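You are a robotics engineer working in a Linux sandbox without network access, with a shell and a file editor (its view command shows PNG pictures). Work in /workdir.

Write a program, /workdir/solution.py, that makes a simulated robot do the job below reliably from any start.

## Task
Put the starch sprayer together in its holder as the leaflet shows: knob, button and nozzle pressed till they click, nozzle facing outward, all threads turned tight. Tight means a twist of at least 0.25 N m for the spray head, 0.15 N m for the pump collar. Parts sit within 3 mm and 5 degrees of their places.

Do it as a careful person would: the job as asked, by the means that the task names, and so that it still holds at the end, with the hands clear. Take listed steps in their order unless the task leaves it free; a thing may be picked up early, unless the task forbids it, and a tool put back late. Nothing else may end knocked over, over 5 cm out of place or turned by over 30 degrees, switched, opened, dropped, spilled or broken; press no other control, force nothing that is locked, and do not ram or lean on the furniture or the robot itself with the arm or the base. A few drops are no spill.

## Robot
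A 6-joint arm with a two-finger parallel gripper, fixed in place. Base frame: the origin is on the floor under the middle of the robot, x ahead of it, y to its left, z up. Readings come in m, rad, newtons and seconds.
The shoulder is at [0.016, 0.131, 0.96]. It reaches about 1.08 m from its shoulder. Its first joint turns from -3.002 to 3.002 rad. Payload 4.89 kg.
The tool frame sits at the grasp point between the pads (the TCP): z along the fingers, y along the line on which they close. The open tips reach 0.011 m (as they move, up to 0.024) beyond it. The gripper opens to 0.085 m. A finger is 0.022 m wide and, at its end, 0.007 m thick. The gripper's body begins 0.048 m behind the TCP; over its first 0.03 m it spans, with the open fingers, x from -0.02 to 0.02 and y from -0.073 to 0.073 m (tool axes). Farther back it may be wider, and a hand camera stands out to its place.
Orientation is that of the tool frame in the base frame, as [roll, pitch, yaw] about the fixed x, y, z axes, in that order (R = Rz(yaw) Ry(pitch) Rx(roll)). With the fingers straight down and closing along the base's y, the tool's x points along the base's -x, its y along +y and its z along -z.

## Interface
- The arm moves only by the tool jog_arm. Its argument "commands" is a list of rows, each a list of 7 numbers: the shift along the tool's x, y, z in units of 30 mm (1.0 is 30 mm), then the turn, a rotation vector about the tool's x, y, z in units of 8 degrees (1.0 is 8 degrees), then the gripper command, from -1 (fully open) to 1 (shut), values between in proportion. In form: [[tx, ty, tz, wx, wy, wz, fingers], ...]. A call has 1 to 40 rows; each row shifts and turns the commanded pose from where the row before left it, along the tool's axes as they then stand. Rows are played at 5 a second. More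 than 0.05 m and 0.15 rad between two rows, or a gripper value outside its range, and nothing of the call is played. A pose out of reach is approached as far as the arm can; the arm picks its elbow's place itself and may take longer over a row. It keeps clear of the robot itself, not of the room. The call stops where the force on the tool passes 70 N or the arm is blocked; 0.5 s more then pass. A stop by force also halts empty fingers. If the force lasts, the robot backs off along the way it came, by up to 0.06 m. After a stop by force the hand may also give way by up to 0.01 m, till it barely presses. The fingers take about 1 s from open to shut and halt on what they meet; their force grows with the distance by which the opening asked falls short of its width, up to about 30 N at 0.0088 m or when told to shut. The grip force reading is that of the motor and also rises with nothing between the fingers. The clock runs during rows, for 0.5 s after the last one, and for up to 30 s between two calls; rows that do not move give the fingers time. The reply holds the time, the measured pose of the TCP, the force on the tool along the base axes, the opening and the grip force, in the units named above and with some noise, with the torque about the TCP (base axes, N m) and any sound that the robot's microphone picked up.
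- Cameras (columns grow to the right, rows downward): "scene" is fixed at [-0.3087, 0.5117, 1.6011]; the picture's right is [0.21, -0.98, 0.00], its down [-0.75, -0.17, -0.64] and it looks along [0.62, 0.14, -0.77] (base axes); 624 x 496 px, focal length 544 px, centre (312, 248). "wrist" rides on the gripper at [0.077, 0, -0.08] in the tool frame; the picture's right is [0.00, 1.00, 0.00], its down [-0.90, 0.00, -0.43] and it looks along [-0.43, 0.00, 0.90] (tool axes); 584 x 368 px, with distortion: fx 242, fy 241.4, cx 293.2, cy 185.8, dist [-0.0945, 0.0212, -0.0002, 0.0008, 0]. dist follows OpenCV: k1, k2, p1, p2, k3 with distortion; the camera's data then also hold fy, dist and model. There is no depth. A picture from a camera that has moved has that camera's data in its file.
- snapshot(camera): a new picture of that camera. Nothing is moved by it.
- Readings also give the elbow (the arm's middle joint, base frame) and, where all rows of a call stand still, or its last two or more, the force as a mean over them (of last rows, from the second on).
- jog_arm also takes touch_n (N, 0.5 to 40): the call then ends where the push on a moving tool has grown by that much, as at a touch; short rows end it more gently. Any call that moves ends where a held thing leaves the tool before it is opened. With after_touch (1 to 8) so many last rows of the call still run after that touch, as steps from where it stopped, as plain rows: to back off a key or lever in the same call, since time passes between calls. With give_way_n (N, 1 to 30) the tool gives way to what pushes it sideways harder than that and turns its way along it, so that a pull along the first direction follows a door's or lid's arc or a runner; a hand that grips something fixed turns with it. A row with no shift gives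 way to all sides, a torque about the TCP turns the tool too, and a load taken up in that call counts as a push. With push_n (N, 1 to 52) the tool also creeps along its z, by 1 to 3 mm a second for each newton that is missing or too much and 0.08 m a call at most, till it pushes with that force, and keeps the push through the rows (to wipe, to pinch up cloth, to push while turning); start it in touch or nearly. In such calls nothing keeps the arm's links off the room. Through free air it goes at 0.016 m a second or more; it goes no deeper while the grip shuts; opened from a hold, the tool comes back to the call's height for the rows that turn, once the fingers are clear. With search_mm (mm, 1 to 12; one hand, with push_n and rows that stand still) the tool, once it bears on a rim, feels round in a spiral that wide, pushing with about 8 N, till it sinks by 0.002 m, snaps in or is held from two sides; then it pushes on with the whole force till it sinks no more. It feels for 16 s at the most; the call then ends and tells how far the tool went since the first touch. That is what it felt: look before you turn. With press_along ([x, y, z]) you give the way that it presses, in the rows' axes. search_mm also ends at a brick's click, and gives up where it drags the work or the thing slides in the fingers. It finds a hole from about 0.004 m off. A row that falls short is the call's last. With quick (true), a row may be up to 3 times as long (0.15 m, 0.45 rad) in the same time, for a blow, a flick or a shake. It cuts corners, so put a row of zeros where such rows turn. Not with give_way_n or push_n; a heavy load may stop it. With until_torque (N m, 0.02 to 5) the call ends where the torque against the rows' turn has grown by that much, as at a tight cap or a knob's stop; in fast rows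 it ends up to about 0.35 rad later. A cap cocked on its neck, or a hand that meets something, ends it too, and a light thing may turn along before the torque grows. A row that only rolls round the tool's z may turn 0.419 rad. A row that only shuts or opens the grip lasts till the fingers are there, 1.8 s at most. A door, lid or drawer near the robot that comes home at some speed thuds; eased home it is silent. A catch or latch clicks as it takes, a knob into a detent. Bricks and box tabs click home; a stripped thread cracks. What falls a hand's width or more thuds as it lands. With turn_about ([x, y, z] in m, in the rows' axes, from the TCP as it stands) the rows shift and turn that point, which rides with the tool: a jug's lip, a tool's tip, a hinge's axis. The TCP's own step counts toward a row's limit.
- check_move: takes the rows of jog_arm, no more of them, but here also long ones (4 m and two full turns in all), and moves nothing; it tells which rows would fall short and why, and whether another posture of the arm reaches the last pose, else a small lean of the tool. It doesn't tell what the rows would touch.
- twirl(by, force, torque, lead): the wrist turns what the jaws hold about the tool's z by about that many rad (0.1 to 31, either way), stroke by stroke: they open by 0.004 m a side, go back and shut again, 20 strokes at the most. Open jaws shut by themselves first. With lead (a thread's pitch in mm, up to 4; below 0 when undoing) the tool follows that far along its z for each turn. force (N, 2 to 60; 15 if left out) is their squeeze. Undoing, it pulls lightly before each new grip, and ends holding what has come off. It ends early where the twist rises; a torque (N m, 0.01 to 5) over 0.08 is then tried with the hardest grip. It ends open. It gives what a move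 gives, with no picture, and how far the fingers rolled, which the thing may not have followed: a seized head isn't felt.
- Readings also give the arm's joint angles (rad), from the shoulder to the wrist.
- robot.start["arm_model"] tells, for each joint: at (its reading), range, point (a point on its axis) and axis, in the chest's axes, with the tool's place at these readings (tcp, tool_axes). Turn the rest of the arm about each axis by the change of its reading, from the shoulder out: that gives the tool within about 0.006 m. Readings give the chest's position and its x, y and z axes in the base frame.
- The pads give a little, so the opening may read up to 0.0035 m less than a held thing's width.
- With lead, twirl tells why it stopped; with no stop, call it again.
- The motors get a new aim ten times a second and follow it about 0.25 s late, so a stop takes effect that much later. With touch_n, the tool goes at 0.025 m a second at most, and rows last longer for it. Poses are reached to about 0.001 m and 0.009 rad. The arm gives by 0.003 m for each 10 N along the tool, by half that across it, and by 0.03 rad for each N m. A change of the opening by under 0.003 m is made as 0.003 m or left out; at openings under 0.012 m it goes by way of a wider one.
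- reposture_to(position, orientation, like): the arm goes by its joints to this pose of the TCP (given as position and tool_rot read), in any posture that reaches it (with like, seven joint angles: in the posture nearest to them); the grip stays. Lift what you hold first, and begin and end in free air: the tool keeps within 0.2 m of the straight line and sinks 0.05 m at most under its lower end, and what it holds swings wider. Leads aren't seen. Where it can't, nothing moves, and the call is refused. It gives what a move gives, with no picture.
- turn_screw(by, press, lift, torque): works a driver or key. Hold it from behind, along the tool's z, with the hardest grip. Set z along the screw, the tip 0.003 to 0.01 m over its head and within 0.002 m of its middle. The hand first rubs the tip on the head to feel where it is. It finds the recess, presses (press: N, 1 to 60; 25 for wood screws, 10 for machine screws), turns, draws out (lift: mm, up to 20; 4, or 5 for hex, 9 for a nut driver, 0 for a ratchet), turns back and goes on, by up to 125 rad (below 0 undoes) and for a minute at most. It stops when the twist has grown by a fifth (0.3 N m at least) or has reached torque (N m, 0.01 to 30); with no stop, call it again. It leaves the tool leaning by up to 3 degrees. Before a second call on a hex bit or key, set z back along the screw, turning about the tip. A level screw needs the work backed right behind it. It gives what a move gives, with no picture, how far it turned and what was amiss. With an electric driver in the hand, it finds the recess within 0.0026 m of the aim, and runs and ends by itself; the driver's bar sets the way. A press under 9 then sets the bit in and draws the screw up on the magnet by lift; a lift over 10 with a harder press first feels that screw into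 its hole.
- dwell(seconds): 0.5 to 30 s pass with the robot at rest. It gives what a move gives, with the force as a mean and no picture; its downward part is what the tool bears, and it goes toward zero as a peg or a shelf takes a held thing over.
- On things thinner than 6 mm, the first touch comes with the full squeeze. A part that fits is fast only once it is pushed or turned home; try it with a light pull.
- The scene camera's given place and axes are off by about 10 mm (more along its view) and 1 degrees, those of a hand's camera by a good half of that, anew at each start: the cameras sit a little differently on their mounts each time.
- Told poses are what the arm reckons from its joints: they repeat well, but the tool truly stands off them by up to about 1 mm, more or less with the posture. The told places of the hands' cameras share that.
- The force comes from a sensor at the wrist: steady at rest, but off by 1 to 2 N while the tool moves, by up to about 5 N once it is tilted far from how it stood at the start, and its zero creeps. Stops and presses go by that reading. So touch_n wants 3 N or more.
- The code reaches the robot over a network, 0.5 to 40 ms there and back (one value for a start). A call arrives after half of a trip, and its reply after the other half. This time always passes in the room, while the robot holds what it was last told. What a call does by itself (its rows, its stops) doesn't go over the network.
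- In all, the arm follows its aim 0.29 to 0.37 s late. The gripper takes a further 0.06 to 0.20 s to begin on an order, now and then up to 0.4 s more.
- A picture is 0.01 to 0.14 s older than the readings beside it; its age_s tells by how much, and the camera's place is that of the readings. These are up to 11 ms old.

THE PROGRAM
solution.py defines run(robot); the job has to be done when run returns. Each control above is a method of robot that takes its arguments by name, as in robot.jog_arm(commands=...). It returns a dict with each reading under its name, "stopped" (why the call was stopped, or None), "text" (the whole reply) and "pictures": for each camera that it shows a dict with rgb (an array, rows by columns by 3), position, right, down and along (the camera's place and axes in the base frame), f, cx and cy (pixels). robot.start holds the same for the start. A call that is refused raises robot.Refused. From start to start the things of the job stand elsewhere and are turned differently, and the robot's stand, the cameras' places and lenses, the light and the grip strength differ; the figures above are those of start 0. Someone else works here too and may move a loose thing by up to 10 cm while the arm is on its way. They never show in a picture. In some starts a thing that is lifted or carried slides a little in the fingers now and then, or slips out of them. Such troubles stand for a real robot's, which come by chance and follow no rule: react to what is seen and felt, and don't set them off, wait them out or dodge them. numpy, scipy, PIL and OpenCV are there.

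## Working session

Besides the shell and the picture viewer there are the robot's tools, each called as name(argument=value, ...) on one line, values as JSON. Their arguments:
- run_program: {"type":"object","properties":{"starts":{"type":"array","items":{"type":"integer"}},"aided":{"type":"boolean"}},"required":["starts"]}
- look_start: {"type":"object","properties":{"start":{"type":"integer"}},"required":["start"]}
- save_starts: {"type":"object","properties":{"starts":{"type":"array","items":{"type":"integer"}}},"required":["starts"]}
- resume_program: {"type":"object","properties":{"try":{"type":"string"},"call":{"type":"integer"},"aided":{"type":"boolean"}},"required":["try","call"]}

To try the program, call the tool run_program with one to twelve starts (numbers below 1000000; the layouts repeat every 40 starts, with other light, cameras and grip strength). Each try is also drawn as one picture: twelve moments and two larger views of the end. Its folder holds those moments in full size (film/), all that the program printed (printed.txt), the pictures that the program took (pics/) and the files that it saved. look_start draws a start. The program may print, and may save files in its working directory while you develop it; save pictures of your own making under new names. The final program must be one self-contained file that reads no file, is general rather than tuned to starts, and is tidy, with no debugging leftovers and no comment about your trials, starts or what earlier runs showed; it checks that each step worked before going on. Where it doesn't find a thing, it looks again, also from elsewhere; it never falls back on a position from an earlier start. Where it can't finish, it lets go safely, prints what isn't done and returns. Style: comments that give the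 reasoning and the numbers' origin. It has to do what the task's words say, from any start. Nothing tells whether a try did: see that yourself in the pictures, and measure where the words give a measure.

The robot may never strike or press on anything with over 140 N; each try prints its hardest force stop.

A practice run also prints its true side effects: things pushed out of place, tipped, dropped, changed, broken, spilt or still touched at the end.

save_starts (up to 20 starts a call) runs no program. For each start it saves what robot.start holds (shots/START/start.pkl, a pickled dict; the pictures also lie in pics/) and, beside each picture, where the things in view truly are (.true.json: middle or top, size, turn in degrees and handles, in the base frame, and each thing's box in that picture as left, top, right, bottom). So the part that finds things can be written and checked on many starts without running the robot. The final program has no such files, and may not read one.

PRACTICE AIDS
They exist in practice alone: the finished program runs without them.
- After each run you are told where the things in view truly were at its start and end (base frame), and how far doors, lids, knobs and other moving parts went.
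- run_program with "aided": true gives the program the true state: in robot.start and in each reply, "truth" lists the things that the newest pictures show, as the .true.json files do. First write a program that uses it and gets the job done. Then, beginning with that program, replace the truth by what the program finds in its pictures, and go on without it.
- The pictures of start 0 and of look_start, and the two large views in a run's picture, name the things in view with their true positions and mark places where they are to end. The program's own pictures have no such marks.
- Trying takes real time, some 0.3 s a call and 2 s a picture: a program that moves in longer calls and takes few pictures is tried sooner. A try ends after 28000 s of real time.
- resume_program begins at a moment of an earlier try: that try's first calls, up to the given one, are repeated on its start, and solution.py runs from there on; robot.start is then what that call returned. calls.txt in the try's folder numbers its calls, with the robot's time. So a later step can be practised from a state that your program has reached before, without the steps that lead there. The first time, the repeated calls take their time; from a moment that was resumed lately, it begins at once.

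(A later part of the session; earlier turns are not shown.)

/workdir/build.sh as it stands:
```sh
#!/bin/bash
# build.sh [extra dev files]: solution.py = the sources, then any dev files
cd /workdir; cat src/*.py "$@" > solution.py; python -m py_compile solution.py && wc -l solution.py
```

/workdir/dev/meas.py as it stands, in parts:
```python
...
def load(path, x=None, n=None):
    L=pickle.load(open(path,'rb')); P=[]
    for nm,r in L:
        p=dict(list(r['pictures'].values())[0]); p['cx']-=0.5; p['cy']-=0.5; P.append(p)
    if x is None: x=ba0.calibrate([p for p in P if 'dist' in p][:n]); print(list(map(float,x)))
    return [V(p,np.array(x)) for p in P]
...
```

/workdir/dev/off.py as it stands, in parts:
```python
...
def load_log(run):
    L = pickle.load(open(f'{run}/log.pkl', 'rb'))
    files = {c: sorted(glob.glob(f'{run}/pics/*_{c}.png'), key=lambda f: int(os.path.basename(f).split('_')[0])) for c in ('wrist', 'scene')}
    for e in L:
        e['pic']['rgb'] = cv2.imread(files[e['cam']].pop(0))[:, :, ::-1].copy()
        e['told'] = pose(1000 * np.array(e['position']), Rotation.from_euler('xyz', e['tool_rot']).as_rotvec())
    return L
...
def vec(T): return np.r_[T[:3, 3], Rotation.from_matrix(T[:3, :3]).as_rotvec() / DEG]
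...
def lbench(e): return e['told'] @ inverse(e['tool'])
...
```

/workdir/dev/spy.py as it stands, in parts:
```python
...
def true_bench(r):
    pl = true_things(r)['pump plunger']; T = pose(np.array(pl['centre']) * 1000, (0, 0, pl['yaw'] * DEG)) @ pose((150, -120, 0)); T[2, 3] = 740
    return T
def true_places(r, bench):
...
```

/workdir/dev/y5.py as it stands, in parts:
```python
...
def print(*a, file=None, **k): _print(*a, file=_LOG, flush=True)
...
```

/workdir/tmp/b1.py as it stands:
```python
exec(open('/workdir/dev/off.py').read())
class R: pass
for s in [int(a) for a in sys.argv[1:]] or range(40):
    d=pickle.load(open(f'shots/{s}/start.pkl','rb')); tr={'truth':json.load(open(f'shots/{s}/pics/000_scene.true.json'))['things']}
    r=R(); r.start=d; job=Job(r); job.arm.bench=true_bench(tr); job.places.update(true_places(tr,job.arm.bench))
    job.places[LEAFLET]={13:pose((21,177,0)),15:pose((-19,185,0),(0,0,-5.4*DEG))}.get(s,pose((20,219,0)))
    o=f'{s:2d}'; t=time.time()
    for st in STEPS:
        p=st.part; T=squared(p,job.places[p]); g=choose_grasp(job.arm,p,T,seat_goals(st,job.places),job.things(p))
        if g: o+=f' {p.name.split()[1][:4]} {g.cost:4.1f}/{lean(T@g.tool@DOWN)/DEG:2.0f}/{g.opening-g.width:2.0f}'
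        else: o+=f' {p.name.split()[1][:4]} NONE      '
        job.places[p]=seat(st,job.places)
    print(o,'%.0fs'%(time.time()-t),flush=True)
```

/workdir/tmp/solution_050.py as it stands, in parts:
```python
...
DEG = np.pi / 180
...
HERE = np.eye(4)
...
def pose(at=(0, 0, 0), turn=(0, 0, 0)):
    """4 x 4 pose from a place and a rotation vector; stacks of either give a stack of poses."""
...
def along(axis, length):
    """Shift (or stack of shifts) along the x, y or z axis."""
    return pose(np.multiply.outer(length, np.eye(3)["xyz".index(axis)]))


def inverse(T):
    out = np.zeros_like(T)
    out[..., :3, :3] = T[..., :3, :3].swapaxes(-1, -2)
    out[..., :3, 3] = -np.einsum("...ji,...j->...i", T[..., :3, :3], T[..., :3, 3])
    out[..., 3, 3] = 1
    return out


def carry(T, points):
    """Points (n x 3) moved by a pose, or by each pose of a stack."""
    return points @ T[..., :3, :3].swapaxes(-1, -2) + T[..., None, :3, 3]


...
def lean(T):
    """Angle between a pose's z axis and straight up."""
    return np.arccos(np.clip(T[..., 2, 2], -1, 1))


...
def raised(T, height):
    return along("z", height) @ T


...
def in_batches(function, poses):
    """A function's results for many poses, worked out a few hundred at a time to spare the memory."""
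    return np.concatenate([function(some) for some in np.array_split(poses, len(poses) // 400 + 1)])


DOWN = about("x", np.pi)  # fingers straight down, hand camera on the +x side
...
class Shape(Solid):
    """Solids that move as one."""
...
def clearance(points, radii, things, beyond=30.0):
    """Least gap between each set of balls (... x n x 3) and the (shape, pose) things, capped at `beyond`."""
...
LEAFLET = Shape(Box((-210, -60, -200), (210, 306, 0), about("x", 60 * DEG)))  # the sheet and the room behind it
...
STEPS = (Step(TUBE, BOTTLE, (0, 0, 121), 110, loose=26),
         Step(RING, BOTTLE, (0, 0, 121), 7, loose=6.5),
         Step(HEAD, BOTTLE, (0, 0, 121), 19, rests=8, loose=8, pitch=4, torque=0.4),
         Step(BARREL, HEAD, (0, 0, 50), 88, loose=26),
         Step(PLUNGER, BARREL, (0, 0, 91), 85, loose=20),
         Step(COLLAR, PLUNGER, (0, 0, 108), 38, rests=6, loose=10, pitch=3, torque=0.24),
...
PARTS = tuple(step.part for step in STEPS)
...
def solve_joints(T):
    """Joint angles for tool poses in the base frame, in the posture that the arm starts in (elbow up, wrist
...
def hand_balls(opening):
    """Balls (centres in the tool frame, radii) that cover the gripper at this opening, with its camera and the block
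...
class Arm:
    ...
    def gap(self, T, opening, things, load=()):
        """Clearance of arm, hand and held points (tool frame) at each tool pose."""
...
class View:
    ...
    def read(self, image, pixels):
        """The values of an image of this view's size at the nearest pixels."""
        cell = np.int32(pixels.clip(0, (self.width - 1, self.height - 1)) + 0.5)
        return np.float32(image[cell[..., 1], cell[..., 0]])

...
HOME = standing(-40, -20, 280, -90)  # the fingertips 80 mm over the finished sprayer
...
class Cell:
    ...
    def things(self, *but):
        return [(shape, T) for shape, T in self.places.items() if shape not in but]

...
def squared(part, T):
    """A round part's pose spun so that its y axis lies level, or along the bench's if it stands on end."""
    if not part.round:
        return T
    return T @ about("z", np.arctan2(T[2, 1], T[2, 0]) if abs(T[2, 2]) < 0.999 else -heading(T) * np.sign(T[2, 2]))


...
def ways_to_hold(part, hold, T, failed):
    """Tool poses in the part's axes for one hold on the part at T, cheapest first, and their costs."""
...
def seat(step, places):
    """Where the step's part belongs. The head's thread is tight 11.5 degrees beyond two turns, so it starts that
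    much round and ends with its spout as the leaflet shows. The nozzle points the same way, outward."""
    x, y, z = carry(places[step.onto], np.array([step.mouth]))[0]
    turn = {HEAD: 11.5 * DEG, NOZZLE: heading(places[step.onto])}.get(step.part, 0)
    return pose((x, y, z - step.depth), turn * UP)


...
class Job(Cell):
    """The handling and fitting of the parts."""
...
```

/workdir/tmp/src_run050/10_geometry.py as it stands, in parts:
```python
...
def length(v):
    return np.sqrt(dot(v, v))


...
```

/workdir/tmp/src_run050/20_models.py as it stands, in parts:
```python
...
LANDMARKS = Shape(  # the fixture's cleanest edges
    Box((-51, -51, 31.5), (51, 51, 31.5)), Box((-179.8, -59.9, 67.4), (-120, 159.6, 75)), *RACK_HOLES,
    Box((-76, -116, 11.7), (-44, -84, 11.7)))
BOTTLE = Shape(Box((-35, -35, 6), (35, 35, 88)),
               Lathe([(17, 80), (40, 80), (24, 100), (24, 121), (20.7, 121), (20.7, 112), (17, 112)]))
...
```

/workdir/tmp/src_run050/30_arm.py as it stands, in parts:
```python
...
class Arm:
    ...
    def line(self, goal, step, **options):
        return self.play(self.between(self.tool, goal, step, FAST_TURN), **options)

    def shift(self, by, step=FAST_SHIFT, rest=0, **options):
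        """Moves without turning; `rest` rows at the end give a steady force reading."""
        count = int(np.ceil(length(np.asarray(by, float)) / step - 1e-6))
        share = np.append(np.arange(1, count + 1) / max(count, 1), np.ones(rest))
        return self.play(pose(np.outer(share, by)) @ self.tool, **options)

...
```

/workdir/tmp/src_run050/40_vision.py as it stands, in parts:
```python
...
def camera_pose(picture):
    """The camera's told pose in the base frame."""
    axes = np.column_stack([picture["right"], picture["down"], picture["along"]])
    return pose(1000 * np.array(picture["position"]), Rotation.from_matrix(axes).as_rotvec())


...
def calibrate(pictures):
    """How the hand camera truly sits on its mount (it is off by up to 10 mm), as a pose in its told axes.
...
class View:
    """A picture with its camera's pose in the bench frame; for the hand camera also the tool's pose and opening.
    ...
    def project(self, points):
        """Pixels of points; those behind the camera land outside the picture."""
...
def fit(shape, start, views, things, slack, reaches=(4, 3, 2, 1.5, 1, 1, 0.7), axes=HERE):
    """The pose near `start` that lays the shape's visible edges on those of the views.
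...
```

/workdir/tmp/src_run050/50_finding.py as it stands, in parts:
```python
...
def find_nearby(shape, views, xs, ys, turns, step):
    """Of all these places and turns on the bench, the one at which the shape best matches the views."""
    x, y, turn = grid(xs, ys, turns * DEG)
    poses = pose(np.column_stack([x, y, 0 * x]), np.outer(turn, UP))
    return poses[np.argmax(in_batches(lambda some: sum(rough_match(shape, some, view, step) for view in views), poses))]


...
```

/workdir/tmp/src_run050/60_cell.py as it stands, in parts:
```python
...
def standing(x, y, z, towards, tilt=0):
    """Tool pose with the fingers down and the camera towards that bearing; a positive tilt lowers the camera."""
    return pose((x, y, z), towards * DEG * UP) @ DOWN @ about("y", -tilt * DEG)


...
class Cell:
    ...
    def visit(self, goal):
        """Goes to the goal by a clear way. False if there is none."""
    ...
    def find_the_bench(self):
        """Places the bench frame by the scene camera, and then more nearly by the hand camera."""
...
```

```bash
cd /workdir
cat > tmp/w0.py <<'EOF'
exec(open('/workdir/dev/off.py').read())
class R: pass
def layout(s, upto=None, leaflet=None):
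    d=pickle.load(open(f'shots/{s}/start.pkl','rb')); tr={'truth':json.load(open(f'shots/{s}/pics/000_scene.true.json'))['things']}
    r=R(); r.start=d; job=Job(r); job.arm.bench=true_bench(tr); job.places.update(true_places(tr,job.arm.bench)); job.arm.told=job.arm.bench@HOME
    job.places[LEAFLET]=leaflet if leaflet is not None else {13:pose((21,177,0)),15:pose((-19,185,0),(0,0,-5.4*DEG))}.get(s,pose((20,219,0)))
    for st in STEPS:
        if upto is None or st.part is upto: break
        job.places[st.part]=seat(st,job.places); job.done.append(st.part)
    return job
EOF
cat > tmp/w1.py <<'EOF'
exec(open('/workdir/tmp/w0.py').read())
s,name=int(sys.argv[1]),sys.argv[2]; part=[p for p in PARTS if name in p.name][0]; job=layout(s,part); arm=job.arm
T=squared(part,job.places[part]); things=job.things(part); print(vec(T))
names=['w-15','w+45','fore.8','knuckle','hub','hub-25','hub+50','elbow','elbowside','f.2','f.4','f.6']
for hold in part.holds[:1]:
    G,costs=ways_to_hold(part,hold,T,[]); c,r=hand_balls(hold.width)
    ok=clearance(carry(G,c),r,[(part,HERE)])>-1.3
    if not part.round: ok&=clearance(carry(G,c),r,[(Shape(*part.solids[1:]),HERE)])>1.5
    G,costs=G[ok],costs[ok]; print(len(G),'grasps')
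    tools=T@G; J,fine,links,lr=solve_joints(arm.bench@tools); print('reachable',fine.sum())
    hg=in_batches(lambda t: clearance(carry(t,c),r,things),tools); ok=fine&(hg>1); print('hand clear',ok.sum())
    G,costs,tools,links,J,hg=G[ok],costs[ok],tools[ok],links[ok],J[ok],hg[ok]
    L=carry(inverse(arm.bench),links); per=np.array([clearance(L[:,k:k+1],lr[k],things,99) for k in range(len(lr))]).T
    o=np.argsort(-per.min(1))[:12]
    for k in o:
        st=[arm.gap(raised(tools[k:k+1]@along('z',-a),u),hold.width+11,things)[0] for a,u in ((0,0),(10,0),(25,0),(25,30),(25,60))]
        print('cost %.1f slant %.0f hand %.0f link %.0f %s'%(costs[k],lean(tools[k]@DOWN)/DEG,hg[k],per[k].min(),names[per[k].argmin()]),'stages',np.round(st),'z',tools[k][:3,2].round(2),'J',J[k].round(2))
EOF
python tmp/w1.py 16 collar; python tmp/w1.py 3 nozzle | head -8; python tmp/w1.py 26 nozzle | head -8;  python tmp/w1.py 34 nozzle | head -8
```

```text
[271.44 170.91  -0.15   0.     0.     0.  ]
15120 grasps
reachable 2268
hand clear 57
cost 5.0 slant 30 hand 3 link -1 w-15 stages [-1.  3.  9.  9.  9.] z [ 0.43  0.25 -0.87] J [0.22 1.39 0.45 2.31 1.81 0.43]
cost 4.5 slant 30 hand 1 link -2 w-15 stages [-2.  2.  8.  8.  8.] z [ 0.43  0.25 -0.87] J [0.22 1.4  0.44 2.31 1.81 0.43]
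cost 6.0 slant 30 hand 1 link -2 knuckle stages [-2.  4. 11. 11. 11.] z [ 0.43  0.25 -0.87] J [0.23 1.38 0.47 2.32 1.81 0.43]
cost 3.7 slant 30 hand 3 link -4 w-15 stages [-4.  0.  6.  6.  6.] z [ 0.43  0.25 -0.87] J [0.22 1.4  0.41 2.29 1.81 0.43]
cost 3.2 slant 30 hand 2 link -5 w-15 stages [-5. -1.  5.  5.  5.] z [ 0.43  0.25 -0.87] J [0.22 1.41 0.4  2.29 1.81 0.43]
cost 6.0 slant 30 hand 1 link -10 w-15 stages [-10.  -6.  -1.  -1.  -1.] z [ 0.38  0.32 -0.87] J [0.2  1.34 0.57 2.42 1.71 0.25]
cost 5.0 slant 30 hand 3 link -12 w-15 stages [-12.  -8.  -3.  -3.  -3.] z [ 0.38  0.32 -0.87] J [0.2  1.35 0.55 2.4  1.71 0.25]
cost 4.5 slant 30 hand 1 link -12 w-15 stages [-12.  -9.  -3.  -3.  -3.] z [ 0.38  0.32 -0.87] J [0.2  1.35 0.54 2.4  1.71 0.25]
cost 5.4 slant 50 hand 1 link -17 knuckle stages [-17. -22. -25. -15.  -4.] z [ 0.59  0.49 -0.64] J [ 0.22  1.35  0.78  2.98  1.81 -2.94]
cost 4.9 slant 50 hand 1 link -36 knuckle stages [-36. -41. -43. -39. -26.] z [ 0.66  0.38 -0.64] J [ 0.26  1.4   0.67  2.86  1.96 -2.79]
cost 5.4 slant 50 hand 2 link -36 knuckle stages [-36. -41. -44. -37. -26.] z [ 0.66  0.38 -0.64] J [ 0.26  1.39  0.68  2.87  1.96 -2.79]
cost 6.8 slant 40 hand 2 link -37 knuckle stages [-37. -35. -25.   4.  16.] z [ 0.6   0.22 -0.77] J [0.27 1.44 0.41 2.43 2.   0.58]
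[238.52 135.32  -0.5    0.     0.    85.  ]
3504 grasps
reachable 2280
hand clear 208
cost 5.6 slant 50 hand 3 link -2 w-15 stages [-2.  2.  7.  7.  7.] z [ 0.32  0.69 -0.64] J [0.15 1.   1.64 3.5  1.42 3.01]
cost 6.9 slant 50 hand 2 link -3 w-15 stages [-3.  1.  6.  6.  6.] z [ 0.32  0.69 -0.64] J [ 0.15  0.99  1.64  3.49  1.42 -0.13]
cost 6.9 slant 50 hand 6 link -3 w-15 stages [-3.  1.  6.  6.  6.] z [ 0.32  0.69 -0.64] J [0.15 0.99 1.64 3.49 1.42 3.01]
cost 6.4 slant 50 hand 1 link -3 w-15 stages [-3.  0.  6.  6.  6.] z [ 0.32  0.69 -0.64] J [ 0.15  1.    1.63  3.49  1.42 -0.13]
[229.68  43.7   -0.5    0.     0.    73.  ]
3504 grasps
reachable 1812
hand clear 654
cost 7.9 slant 50 hand 2 link 38 w-15 stages [ 2.  6. 10. 30. 30.] z [ 0.46  0.61 -0.64] J [0.95 1.11 1.33 3.31 1.59 0.02]
cost 8.6 slant 50 hand 4 link 37 w-15 stages [ 4.  7. 12. 30. 30.] z [ 0.46  0.61 -0.64] J [0.95 1.11 1.33 3.31 1.59 0.02]
cost 6.0 slant 40 hand 7 link 26 w-15 stages [ 7. 15. 26. 30. 30.] z [ 0.39  0.51 -0.77] J [0.95 1.06 1.28 3.04 1.59 0.02]
cost 5.6 slant 50 hand 3 link 18 w-15 stages [ 4. 10. 20. 27. 27.] z [ 0.35  0.68 -0.64] J [0.9  1.1  1.36 3.33 1.42 3.01]
[ 248.63 -120.46   -0.5     0.      0.     98.  ]
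3504 grasps
reachable 3030
hand clear 85
cost 7.6 slant 40 hand 10 link 17 w-15 stages [10. 18. 23. 23. 23.] z [ 0.4  -0.51 -0.77] J [0.97 0.98 1.16 1.9  2.23 1.96]
cost 7.1 slant 40 hand 8 link 16 w-15 stages [ 9. 17. 23. 23. 23.] z [ 0.4  -0.51 -0.77] J [0.96 0.98 1.16 1.9  2.23 1.96]
cost 6.4 slant 40 hand 6 link 16 w-15 stages [ 7. 14. 22. 22. 22.] z [ 0.4  -0.51 -0.77] J [0.96 0.98 1.17 1.91 2.23 1.95]
cost 7.4 slant 40 hand 3 link 14 w-15 stages [ 4. 11. 21. 21. 21.] z [ 0.4  -0.51 -0.77] J [0.96 0.98 1.17 1.92 2.23 1.95]
```

```bash
cd /workdir && ls -t tmp/*.py | head -30 | tr '\n' ' '; ls runs/048_start729 | head; for f in $(ls -t tmp/*.py | head -16); do grep -l -E "729" $f; done
```

```text
tmp/w1.py tmp/w0.py tmp/solution_050.py tmp/q2.py tmp/q1.py tmp/q0.py tmp/v1.py tmp/solution_049.py tmp/t1.py tmp/m5.py tmp/m6.py tmp/m7.py tmp/e1.py tmp/c4.py tmp/c3.py tmp/c2.py tmp/f2.py tmp/f1.py tmp/f0.py tmp/m4.py tmp/edit6.py tmp/edit5.py tmp/s2.py tmp/edit4.py tmp/edit3.py tmp/s1.py tmp/edit2.py tmp/m3.py tmp/m2.py tmp/solution_042.py calls.pkl
calls.txt
dev.txt
film
film.png
log.pkl
pics
printed.txt
solution.py
tmp/t1.py
tmp/c4.py
tmp/c3.py
```

```bash
cd /workdir && cat tmp/c4.py; echo ---; cat tmp/c3.py; echo; python tmp/c4.py 2>&1 | head -50; sed -n 30,80p dev/off.py
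```

```text
exec(open('/workdir/dev/off.py').read())
import collections,re
K=collections.Counter(); sw=[]; 
for d in sorted(glob.glob('runs/0[34]*')):
    if not os.path.exists(d+'/calls.pkl') or d[5:]in('048_start729','048_start641'): continue
    C=pickle.load(open(d+'/calls.pkl','rb')); m=0; low=1e9
    for n,name,tag,kw,r in C:
        s=r.get('stopped')
        if s: K[re.sub(r'[\d.]+','#',s.split(';')[0].split(': ',1)[-1])[:60],tag.split(' ')[0] if 'blocked' in s or 'limit' in s or 'short' in s else '']+=1
        if 'joint angles' in r:
            q=r['joint angles']; m=max(m,q[5]); low=min(low,220+425*np.cos(q[1])+392*np.cos(q[1]+q[3]))
    sw.append((round(m,2),round(low),d[5:]))
for k,v in K.most_common(): print(v,k)
print(len(sw),sorted(sw)[::-1][:14]); print(sorted((b,c) for a,b,c in sw)[:10]); print(np.percentile([a for a,b,c in sw],[10,50,75]))
---
exec(open('/workdir/dev/off.py').read())
run='048_start729'
C=pickle.load(open(f'runs/{run}/calls.pkl','rb')); L=pickle.load(open(f'runs/{run}/log.pkl','rb')); e=[e for e in L if 'places' in e][-1]
e['told']=pose(1000*np.array(e['position']),Rotation.from_euler('xyz',e['tool_rot']).as_rotvec()); B=inverse(lbench(e))
ev=[k for k in range(862,22700) if 'blocked' in (C[k][4].get('stopped') or '')]
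print(len(ev))
for k in ev[:12:3]+ev[12:400:25]:
    r=C[k-1][4]; T=pose(1000*np.array(r['position']),Rotation.from_euler('xyz',r['tool_rot']).as_rotvec())
    q,fine,balls,rad=solve_joints(T); b=carry(B,balls); hub=b[3]; kn=hub+(b[2]-hub)*100/120; wr=b[0]+(b[1]-b[0])*20/70
    print(C[k][0],'knuckle',kn.round(0),'wrist',wr.round(0),'pitch %.2f fore %.2f'%(q[1]+q[2]-q[3],q[1]+q[2]),np.round(np.delete(r['joint angles'],2)-q,1).any())
# self clearance of the open hand by swing
c,rr=hand_balls(85)
for swing in (2.0,2.1,2.2,2.3,2.4,2.5,2.61):
    w,roll=grid(np.arange(1.5,4.6,.1),np.arange(-3,3,.1)); J=np.column_stack([0*w+1.4,0*w+.76,0*w+1.46,w,0*w+swing,roll])
    R=tool_turn(J); ahead=np.array([np.cos(1.4),np.sin(1.4),0]); left=np.cross(UP,ahead); p=.76+1.46-w
    elbow=UPPER*(np.sin(.76)*ahead+np.cos(.76)*UP); wrist=elbow+FORE*(np.sin(2.22)*ahead+np.cos(2.22)*UP)
    neck=np.cos(p)[:,None]*ahead-np.sin(p)[:,None]*UP; R[:,:3,3]=wrist+127*left+100*neck+REACH*R[:,:3,2]
    P=carry(R,c); links=[(wrist-20*left,60),(wrist+50*left,50)]+[(elbow+s*(wrist-elbow),55) for s in (.4,.6,.8)]
    g=np.array([(length(P-b)-rr-r).min(1) for b,r in links]); m=g.min(0)
    print(swing,'min %.0f'%m.min(),'share<0: %.2f'%(m<0).mean(),'by link',g.min(1).round(0),'at 2.5/1.25: %s'%g[:,np.argmin(abs(w-2.5)+abs(roll-1.25))].round(0))

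595 ('the force on the tool changed by as much as was asked', '')
139 ('the twist at the wrist rose to the torque asked for', '')
72 ('it sank and bears again, or is held from two sides', '')
37 ('the force on the tool passed its limit at # N (the readings ', 'put_down')
19 ('the held thing left the tool', '')
2 ('it has come off its thread and is still held', '')
75 [(2.79, 76, '045_start738'), (2.78, 130, '044_start732'), (2.78, 79, '045_start720'), (2.74, 190, '040_start515'), (2.71, 99, '045_start735'), (2.7, 84, '039_start422'), (2.7, 78, '045_start726'), (2.7, 77, '047_start646'), (2.65, 77, '046_start720'), (2.65, 75, '046_start738'), (2.62, 112, '047_start653'), (2.6, 73, '048_start738'), (2.51, 91, '046_start733'), (2.47, 74, '046_start726')]
[(73, '048_start738'), (74, '046_start726'), (75, '046_start738'), (76, '045_start738'), (76, '048_start644'), (77, '046_start720'), (77, '047_start646'), (78, '045_start726'), (79, '045_start720'), (80, '048_start650')]
[2.   2.01 2.29]
    return im

def dimfit(make, x0, data, reaches=(2, 1.5, 1, 1, 0.7, 0.7), slack=2.0, free=None, step=1.5):
    """data: list of [T, views, things]; fits the dimensions x and (by `free` slack) each pose"""
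    x = np.array(x0, float); ch = np.zeros(len(x) + 6 * len(data))
    for reach in reaches:
        S = make(*x); D = [make(*(x + 1e-3 * np.eye(len(x))[k])) for k in range(len(x))]; rows = []
        for i, (T, views, things) in enumerate(data):
            for v in views:
                P, W = S.edges(T, v.eye, step); seen = v.sees(P, [(S, T)] + things) & (length(W) > 0)
                if not seen.any(): continue
                px, n = v.normals(P[seen], W[seen]); off, clear = v.edge_near(px, n, reach)
                push = np.column_stack([dot(v.project(P[seen] + 0.1 * k) - px, n) / 0.1 for k in np.eye(3)])
                J = np.zeros((len(px), len(ch)))
                for k, d in enumerate(D):
                    Q = d.edges(T, v.eye, step)[0]
                    if Q.shape == P.shape: J[:, k] = dot((Q - P)[seen], push) / 1e-3
                J[:, len(x) + 6 * i:len(x) + 6 * i + 6] = pose_slopes(P[seen], push, T); rows.append((J, off, clear))
        st = best_step(rows, reach, np.r_[np.full(len(x), slack), np.tile(free if free is not None else [1e-3] * 6, len(data))], ch); ch += st; x += st[:len(x)]
        for i, d in enumerate(data): s6 = st[len(x) + 6 * i:][:6]; d[0] = d[0] @ pose(s6[:3], s6[3:] * DEG)
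    return x
def calibrated(run):
    """log, mount, bench for an aided run whose first pictures are the survey"""
    L = load_log(run); f = f'{run}/cal.pkl'
    if not os.path.exists(f):
        W = [e for e in L if e['tag'] == 'survey']; mount = calibrate([e['pic'] for e in W]); b = true_bench(L[0])
        T, seat = fit_mount(LANDMARKS, I4, [mk_view(e, b, mount) for e in W], [(BOTTLE, I4)], (3, 2, 1.5, 1, .7, .7))
        pickle.dump((mount @ seat, b @ pose(T[:3, 3], (0, 0, heading(T)))), open(f, 'wb'))
    return (L, *pickle.load(open(f, 'rb')))
def survey_views(run, tag='survey'):
    L, mount, bench = calibrated(run); W = [e for e in L if e['tag'] == tag]
    V = [mk_view(e, bench, mount) for e in W]; g = white_balance(V)
    P = {}
    for e in L[:12]: P.update(true_places(e, bench))
    return [mk_view(e, bench, mount, g) for e in W], P, (L, mount, bench, g)
def lv(e):
    return View(e['pic'], e['camera'], e['tool'], 1000 * e['opening'], e['gain'])
BYNAME = {p.name: p for p in PARTS}
def lplaces(e):
    out = {}
    for k, T in e['places'].items(): out[BYNAME[k] if k in BYNAME else [FIXTURE, BOTTLE, ROOM, LEAFLET][k]] = T
    return out
def lbench(e): return e['told'] @ inverse(e['tool'])
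def ltruth(e, part):
    t = true_things(e).get(part.name)
    return t and (carry(inverse(lbench(e)), 1000 * np.array([t['centre']]))[0], t['tilt'], t['yaw'], t)
class _NoArm:
    def jaws(s, *a): pass
def mk_cell(places, views=(), done=(), cls=None):
    c = (cls or Cell).__new__(cls or Cell); c.places = dict(places); c.views = list(views); c.done = list(done); c.unsure = set(); c.refuted = {p: [] for p in PARTS}; c.held = None; c.likeliest = {p: [pose((0,0,100))] for p in PARTS}; c.likeliest[PLUNGER] += [stood(hole.at, PLUNGER.stands) for hole in RACK_HOLES]
    c.random = np.random.default_rng(0); c.arm = _NoArm(); c.tour = lambda *a: []; c.fast = set(); return c
```

```bash
cd /workdir && cat > tmp/w2.py <<'EOF'
exec(open('/workdir/dev/off.py').read())
run='048_start729'
C=pickle.load(open(f'runs/{run}/calls.pkl','rb')); L=pickle.load(open(f'runs/{run}/log.pkl','rb')); e=[e for e in L if 'places' in e][-1]
e['told']=pose(1000*np.array(e['position']),Rotation.from_euler('xyz',e['tool_rot']).as_rotvec()); B=inverse(lbench(e))
ev=[k for k in range(800,22700) if 'blocked' in (C[k][4].get('stopped') or '')]
print(len(ev), C[ev[0]][4]['stopped'])
for k in ev[:6]+ev[6:400:30]:
    r=C[k-1][4]; T=pose(1000*np.array(r['position']),Rotation.from_euler('xyz',r['tool_rot']).as_rotvec())
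    q,fine,balls,rad=solve_joints(T[None]); q=q[0]; b=carry(B,balls[0]); hub=b[4]; kn=hub+(b[3]-hub)*100/120; wr=b[0]+(b[1]-b[0])*15/60
    print(C[k][0],'wrist',wr.round(0),'knuckle',kn.round(0),'hub',hub.round(0),'tcp',(B@T)[:3,3].round(0),'pitch %.2f fore %.2f'%(q[1]+q[2]-q[3],q[1]+q[2]),q.round(2))
print(pickle.load(open('shots/0/start.pkl','rb'))['arm_model'])
EOF
python tmp/w2.py
```

```text
12294 stopped in row 3: the arm was blocked (forearm on something outside); the commanded pose is now the measured one
868 wrist [ -62. -278.   83.] knuckle [-184. -241.   83.] hub [-179. -226.  181.] tcp [-60. -19. 143.] pitch -1.41 fore 2.89 [1.28 0.96 1.92 4.29 1.8  0.04]
881 wrist [ -61. -279.   82.] knuckle [-182. -241.   82.] hub [-178. -228.  181.] tcp [-59. -20. 148.] pitch -1.43 fore 2.89 [1.27 0.97 1.92 4.32 1.79 0.04]
894 wrist [ -59. -279.   80.] knuckle [-180. -242.   80.] hub [-177. -230.  179.] tcp [-57. -22. 151.] pitch -1.45 fore 2.89 [1.27 0.97 1.92 4.34 1.79 0.04]
907 wrist [ -56. -282.   78.] knuckle [-177. -244.   78.] hub [-174. -234.  177.] tcp [-55. -25. 154.] pitch -1.47 fore 2.90 [1.26 0.97 1.92 4.37 1.78 0.04]
924 wrist [ -52. -287.   69.] knuckle [-173. -247.   69.] hub [-170. -240.  169.] tcp [-50. -31. 151.] pitch -1.49 fore 2.92 [1.25 0.99 1.93 4.41 1.77 0.04]
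935 wrist [ -48. -296.   68.] knuckle [-168. -254.   68.] hub [-166. -248.  168.] tcp [-46. -38. 153.] pitch -1.51 fore 2.94 [1.23 0.99 1.94 4.44 1.75 0.04]
938 wrist [ -48. -295.   68.] knuckle [-168. -253.   68.] hub [-166. -248.  168.] tcp [-46. -39. 156.] pitch -1.52 fore 2.93 [1.23 0.99 1.94 4.45 1.75 0.04]
1023 wrist [ -42. -270.   68.] knuckle [-162. -229.   68.] hub [-169. -249.  166.] tcp [-52. -43. 216.] pitch -1.78 fore 2.88 [1.24 1.01 1.87 4.66 1.75 0.04]
1140 wrist [ -28. -230.   68.] knuckle [-148. -189.   68.] hub [-161. -227.  159.] tcp [-50. -34. 255.] pitch -1.98 fore 2.78 [1.24 1.04 1.74 4.77 1.75 0.04]
1309 wrist [  -6. -168.   67.] knuckle [-126. -127.   67.] hub [-144. -177.  152.] tcp [-38.  -0. 279.] pitch -2.13 fore 2.64 [1.24 1.11 1.53 4.77 1.75 0.04]
1438 wrist [  -1. -155.   67.] knuckle [-121. -114.   67.] hub [-139. -166.  151.] tcp [-33.   7. 282.] pitch -2.16 fore 2.60 [1.24 1.12 1.48 4.76 1.75 0.05]
1498 wrist [  -1. -156.   68.] knuckle [-121. -114.   68.] hub [-139. -166.  151.] tcp [-33.   7. 282.] pitch -2.16 fore 2.60 [1.24 1.12 1.48 4.76 1.75 0.05]
1558 wrist [   0. -156.   67.] knuckle [-120. -114.   67.] hub [-138. -166.  151.] tcp [-32.   7. 282.] pitch -2.16 fore 2.60 [1.24 1.12 1.48 4.76 1.75 0.05]
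1618 wrist [  -0. -156.   67.] knuckle [-120. -114.   67.] hub [-138. -166.  151.] tcp [-32.   7. 282.] pitch -2.16 fore 2.60 [1.24 1.12 1.48 4.76 1.75 0.05]
1678 wrist [  -0. -156.   67.] knuckle [-120. -114.   67.] hub [-138. -166.  151.] tcp [-32.   7. 282.] pitch -2.16 fore 2.60 [1.24 1.12 1.48 4.76 1.75 0.05]
1738 wrist [   0. -156.   67.] knuckle [-120. -114.   67.] hub [-138. -166.  151.] tcp [-32.   7. 282.] pitch -2.16 fore 2.60 [1.24 1.12 1.48 4.76 1.75 0.05]
1798 wrist [   0. -156.   67.] knuckle [-120. -114.   67.] hub [-138. -166.  151.] tcp [-32.   7. 282.] pitch -2.16 fore 2.60 [1.24 1.12 1.48 4.76 1.75 0.05]
1858 wrist [   0. -156.   67.] knuckle [-120. -114.   67.] hub [-138. -166.  151.] tcp [-32.   7. 282.] pitch -2.16 fore 2.60 [1.24 1.12 1.48 4.76 1.75 0.05]
1918 wrist [   0. -156.   67.] knuckle [-120. -114.   67.] hub [-138. -166.  151.] tcp [-32.   7. 282.] pitch -2.16 fore 2.60 [1.24 1.12 1.48 4.76 1.75 0.05]
1978 wrist [   0. -155.   67.] knuckle [-120. -114.   67.] hub [-138. -166.  151.] tcp [-32.   7. 282.] pitch -2.16 fore 2.60 [1.24 1.12 1.48 4.76 1.75 0.05]
{'at': [0.32428, -0.07854, 0.0, 1.84883, 1.77081, 1.56905, 0.32446], 'range': [[-2.96706, 2.96706], [-1.65806, 1.95477], [0.0, 0.0], [0.03491, 2.86234], [-1.15192, 4.76475], [-2.96706, 2.96706], [-3.05433, 3.05433]], 'point': [[0.06, 0.0, 0.0], [0.016, 0.1308, 0.0], [0.016, 0.1308, 0.0], [0.0261, -0.004, 0.4237], [0.3903, 0.1184, 0.346], [0.3499, 0.2388, 0.346], [0.4446, 0.2708, 0.2461]], 'axis': [[0.0, 0.0, 1.0], [-0.3186, 0.9479, 0.0], [0.0, 0.0, 0.0], [-0.3186, 0.9479, 0.0], [0.3186, -0.9479, 0.0], [-0.9479, -0.3186, -0.0005], [-0.0001, 0.0017, -1.0]], 'slides': [False, False, False, False, False, False, False], 'tcp': [0.4446, 0.2711, 0.104], 'tool_axes': [[-1.0, 0.0002, 0.0001], [0.0002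, 1.0, 0.0017], [-0.0001, 0.0017, -1.0]]}
```

```bash
cd /workdir && cat > tmp/w3.py <<'EOF'
exec(open('/workdir/dev/off.py').read())
rows=[]
for d in sorted(glob.glob('runs/0[234]*')):
    if not os.path.exists(d+'/calls.pkl') or not os.path.exists(d+'/log.pkl') or d[5:] in ('048_start729',): continue
    s=int(d.split('start')[1])%40
    tr={'truth':json.load(open(f'shots/{s}/pics/000_scene.true.json'))['things']}; B=inverse(true_bench(tr))
    try: C=pickle.load(open(d+'/calls.pkl','rb'))
    except Exception: continue
    C=[c for c in C if 'position' in c[4]]
    if not C: continue
    T=pose(1000*np.array([c[4]['position'] for c in C]),Rotation.from_euler('xyz',[c[4]['tool_rot'] for c in C]).as_rotvec())
    q,fine,balls,rad=solve_joints(T); b=carry(B,balls.reshape(-1,3)).reshape(balls.shape); wr=b[:,0]+(b[:,1]-b[:,0])*15/60; left=(b[:,1]-b[:,0])/60
    k=np.argmax(wr[:,0]); blocked=[c[4]['stopped'][:70] for c in C if 'blocked' in (c[4].get('stopped') or '')]
    rows.append((297-wr[k,0],-left[k,0],wr[k,2],d[5:],C[k][2],len(blocked),blocked[:1]))
for r in sorted(rows)[:22]: print('%.1f  cos %.2f z %.0f'%r[:3],*r[3:])
print([r for r in rows if r[5]])
EOF
python tmp/w3.py; ls runs/050_start776/film
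```

```text
72.1  cos 0.53 z 371 040_start544 pick spray nozzle 0 []
75.0  cos 0.69 z 296 048_start650 pick pump collar 0 []
75.2  cos 0.70 z 294 023_start210 pick pump collar 0 []
76.1  cos 0.70 z 395 025_start210 insert pump collar 0 []
76.2  cos 0.70 z 313 034_start330 insert pump collar 0 []
76.3  cos 0.73 z 273 040_start526 pick spray nozzle 0 []
76.7  cos 0.76 z 265 027_start274 approach  0 []
77.4  cos 0.69 z 191 039_start423 approach  0 []
77.5  cos 0.73 z 359 025_start46 pick spray nozzle 0 []
77.7  cos 0.73 z 391 046_start726 pick spray nozzle 0 []
77.7  cos 0.85 z 195 030_start296 approach  0 []
78.3  cos 0.69 z 296 023_start216 pick thumb button 0 []
78.4  cos 0.83 z 187 030_start283 approach  0 []
79.1  cos 0.66 z 269 027_start244 pick pump knob 0 []
79.3  cos 0.68 z 300 024_start235 pick thumb button 0 []
79.3  cos 0.76 z 258 041_start634 approach  0 []
79.7  cos 0.86 z 255 030_start294 approach  0 []
79.7  cos 0.83 z 188 040_start563 pick spray nozzle 0 []
79.9  cos 0.70 z 383 027_start256 pick thumb button 0 []
80.2  cos 0.68 z 279 039_start424 approach  0 []
80.3  cos 0.74 z 227 025_start238 approach  0 []
80.5  cos 0.82 z 254 041_start617 approach  0 []
[(np.float64(98.06455880034108), np.float64(0.8143335147298036), np.float64(368.0246697016796), '048_start641', 'inspect dip tube', 3, ['stopped in row 3: the arm was blocked (forearm on something outside); '])]
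00_0s.png
01_41s.png
02_100s.png
03_146s.png
04_238s.png
05_336s.png
06_586s.png
07_816s.png
08_1062s.png
09_1278s.png
10_1642s.png
11_1829s.png
```

```bash
cd /workdir && cat > tmp/w4.py <<'EOF'
exec(open('/workdir/dev/off.py').read())
run='048_start641'
C=pickle.load(open(f'runs/{run}/calls.pkl','rb')); tr={'truth':json.load(open(f'shots/1/pics/000_scene.true.json'))['things']}; B=inverse(true_bench(tr))
for k,c in enumerate(C):
    if 'blocked' in (c[4].get('stopped') or ''):
        r=c[4]; T=pose(1000*np.array(r['position']),Rotation.from_euler('xyz',r['tool_rot']).as_rotvec())
        q,fine,balls,rad=solve_joints(T[None]); q=q[0]; b=carry(B,balls[0]); hub=b[4]; kn=hub+(b[3]-hub)*100/120; wr=b[0]+(b[1]-b[0])*15/60
        print(c[0],c[2],'wrist',wr.round(0),'knuckle',kn.round(0),'hub',hub.round(0),'tcp',(B@T)[:3,3].round(0),q.round(2),r['stopped'])
im=[cv2.imread(f'runs/050_start776/film/{n}.png') for n in ('07_816s','08_1062s','03_146s')]; print(im[0].shape)
cv2.imwrite('tmp/v.png',np.hstack([cv2.resize(im[0][40:340,300:560],None,fx=2.2,fy=2.2,interpolation=cv2.INTER_CUBIC),cv2.resize(im[2][180:480,140:400],None,fx=2.2,fy=2.2,interpolation=cv2.INTER_CUBIC)]))
EOF
python tmp/w4.py
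```

```text
686 inspect pump knob wrist [-82.  19. 125.] knuckle [-206.   47.  125.] hub [-186.  138.  161.] tcp [ 50.  98. 131.] [1.35 1.31 0.81 2.49 3.01 1.87] stopped in row 3: the arm was blocked (forearm on something outside); the commanded pose is now the measured one
688 take_stock  wrist [-64.  86. 163.] knuckle [-188.  114.  163.] hub [-194.   88.  259.] tcp [ 46. 114. 280.] [1.35 1.6  0.09 3.53 2.8  0.78] stopped in row 1: the arm was blocked; the commanded pose is now the measured one
695 take_stock  wrist [ 13.  60. 173.] knuckle [-108.  100.  173.] hub [-85. 170. 241.] tcp [150. 120. 212.] [1.25 1.51 0.25 2.51 2.98 2.22] stopped in row 1: the arm was blocked (arm near the robot's body); the commanded pose is now the measured one
(400, 640, 3)Traceback (most recent call last):
  File "/workdir/tmp/w4.py", line 10, in <module>
    cv2.imwrite('tmp/v.png',np.hstack([cv2.resize(im[0][40:340,300:560],None,fx=2.2,fy=2.2,interpolation=cv2.INTER_CUBIC),cv2.resize(im[2][180:480,140:400],None,fx=2.2,fy=2.2,interpolation=cv2.INTER_CUBIC)]))
                            ~~~~~~~~~^^^^^^^^^^^^^^^^^^^^^^^^^^^^^^^^^^^^^^^^^^^^^^^^^^^^^^^^^^^^^^^^^^^^^^^^^^^^^^^^^^^^^^^^^^^^^^^^^^^^^^^^^^^^^^^^^^^^^^^^^^^^^^^^^^^^^^^^^^^^^^^^^^^^^^^^^^^^^^^^^^^^^^^^^^
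    return _nx.concatenate(arrs, 1, dtype=dtype, casting=casting)
           ~~~~~~~~~~~~~~~^^^^^^^^^^^^^^^^^^^^^^^^^^^^^^^^^^^^^^^
ValueError: all the input array dimensions except for the concatenation axis must match exactly, but along dimension 0, the array at index 0 has size 660 and the array at index 1 has size 484
```

View /workdir/tmp/v.png

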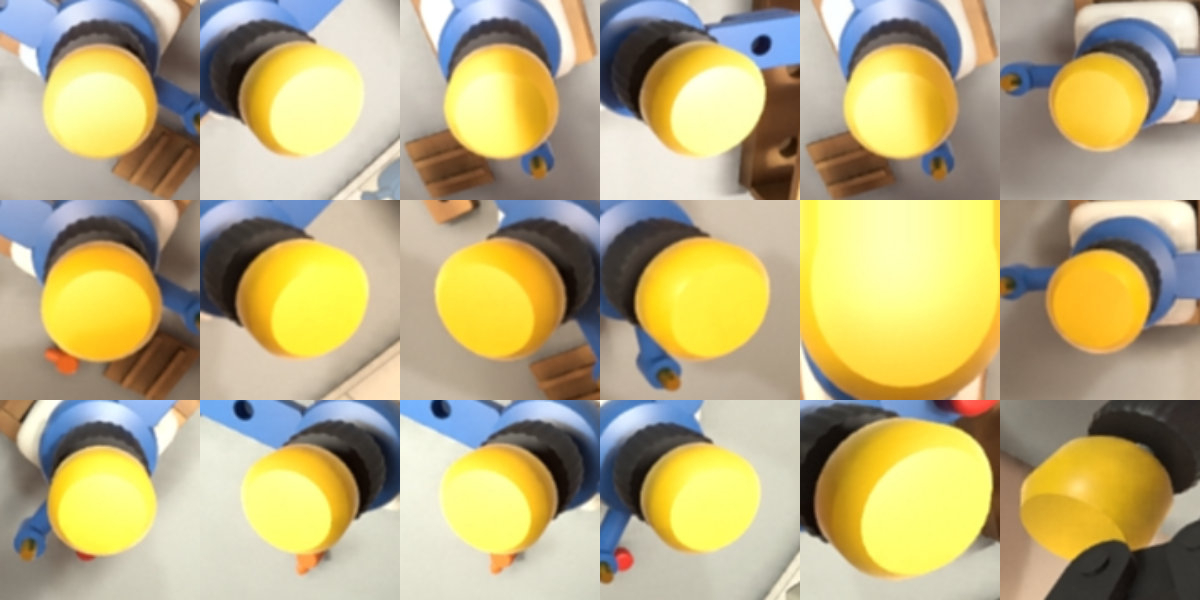

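```bash
cd /workdir && cat > dev/t4.py <<'EOF'
# experiment: scene pictures of the wrist in known poses
def _assemble(self):
    self.find_the_bench(); self.calibrate()
    for v in ((-100, -200, 260, -90, 0), (-250, -250, 330, -90, 0), (-300, -100, 300, -90, 30), (-200, -100, 250, 180, 40), (0, -200, 200, -90, 40), (100, -100, 300, 0, -30), (-400, -200, 350, -90, 0)):
        if self.visit(standing(*v)):
            self.arm.shift((0, 0, 0), rest=2); self.robot.snapshot(camera='scene')
    _pk.dump(self.arm.bench, open('bench.pkl', 'wb'))
Job.assemble = _assemble
EOF
./build.sh dev/spy.py dev/y1.py dev/t4.py
```

```text
2216 solution.py
```

run_program(starts=[16], aided=true)

```text
start 16: the program ran to its end; ended at 77 s after 55 calls; force stops 0; side effects: none; picture: runs/051_start16/film.png
truly, at the start (base frame, m): dip tube middle [0.631, 0.25, 0.791], turned -87.0 degrees; sealing ring middle [0.728, 0.226, 0.756], turned -45.0 degrees; pump barrel middle [0.65, 0.614, 0.785], turned 45.0 degrees; pump plunger middle [0.689, 0.555, 0.8], turned -45.0 degrees; spray head middle [0.827, 0.307, 0.765], turned -125.0 degrees; pump collar middle [1.023, 0.293, 0.749], turned -110.0 degrees; pump knob middle [0.794, 0.479, 0.75], turned -6.0 degrees; thumb button middle [0.751, 0.123, 0.749], turned -44.0 degrees; spray nozzle middle [0.601, 0.398, 0.75], turned 39.0 degrees; brown lead middle [0.441, 0.625, 0.743]; yellow lead middle [0.352, 0.713, 0.743]
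truly, at the end (base frame, m): dip tube middle [0.631, 0.25, 0.791], turned -87.0 degrees; sealing ring middle [0.728, 0.226, 0.756], turned -45.0 degrees; pump barrel middle [0.65, 0.614, 0.785], turned 45.0 degrees; pump plunger middle [0.689, 0.555, 0.8], turned -45.0 degrees; spray head middle [0.827, 0.307, 0.765], turned -125.0 degrees; pump collar middle [1.023, 0.293, 0.749], turned -110.0 degrees; pump knob middle [0.794, 0.479, 0.75], turned -6.0 degrees; thumb button middle [0.751, 0.123, 0.749], turned -44.0 degrees; spray nozzle middle [0.601, 0.398, 0.75], turned 39.0 degrees; starch bottle middle [0.711, 0.364, 0.803], turned -45.0 degrees; blue plug middle [0.563, 0.605, 0.746], turned -45.0 degrees; leaflet middle [0.93, 0.578, 0.873], turned -46.0 degrees; brown plug middle [0.516, 0.652, 0.746], turned -45.0 degrees; brown lead middle [0.441, 0.625, 0.743]
not done: dip tube, sealing ring, spray head, pump barrel, pump plunger, pump collar, pump knob, thumb button, spray nozzle
cpu 10 s, 55 calls, 19 pictures
```

```bash
cd /workdir && ./build.sh && cat > tmp/w5.py <<'EOF'
exec(open('/workdir/dev/off.py').read())
L=[e for e in load_log('runs/051_start16') if e['cam']=='scene'][1:]; print(len(L)); ims=[]
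bench=pickle.load(open('runs/051_start16/bench.pkl','rb'))
for e in L:
    v=View(e['pic'],inverse(bench)@camera_pose(e['pic']))
    # seat the scene camera on the fixture
    if not ims:
        e0=load_log('runs/051_start16')[0]; v0=View(e0['pic'],inverse(bench)@camera_pose(e0['pic']))
        T=find_nearby(LANDMARKS,[v0],*[np.arange(-45,46,3.0)]*2,np.arange(-3,3.1,1.5),12); T=fit(LANDMARKS,T,[v0],[(BOTTLE,T)],(10,10,10,1,1,3),(3,2,1.5,1)); print(vec(T))
    v.camera=inverse(T)@v.camera
    q,fine,balls,rad=solve_joints(e['told'][None]); b=carry(inverse(bench),balls[0]); left=(b[1]-b[0])/60; wr=b[0]+15*left; hub=b[4]; kn=wr+127*left
    c=v.project((wr+kn)/2); s=3; M=np.array([[s,0,240-s*c[0]],[0,s,240-s*c[1]]]); im=cv2.warpAffine(v.raw[:,:,::-1].copy(),M,(480,480),flags=cv2.INTER_CUBIC)
    P=lambda p: tuple(np.int32(v.project(p)*s+M[:,2]).tolist())
    d=length(wr-v.eye); f=v.matrix[0,0]
    for p,r,col in ((wr-15*left,70,(0,0,255)),(wr,67,(0,255,0))): cv2.circle(im,P(p),int(s*f*r/length(p-v.eye)),col,1,cv2.LINE_AA)
    for t in range(-80,130,20): cv2.circle(im,P(wr+t*left),4 if t==0 else 2,(0,255,255),-1)
    cv2.line(im,P(kn),P(hub),(255,0,255),1); cv2.line(im,P(wr),P(b[7]),(255,0,255),1); cv2.putText(im,'%.2f mm/px'%(d/f/s),(5,15),0,.5,(0,255,0)); ims.append(im)
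while len(ims)%3: ims.append(ims[0]*0)
cv2.imwrite('tmp/v.png',np.vstack([np.hstack(ims[k:k+3]) for k in range(0,min(len(ims),6),3)]))
EOF
python tmp/w5.py
```

```text
2106 solution.py
7
[-13.41 -14.72  -3.7   -0.75  -0.18   0.82]
```

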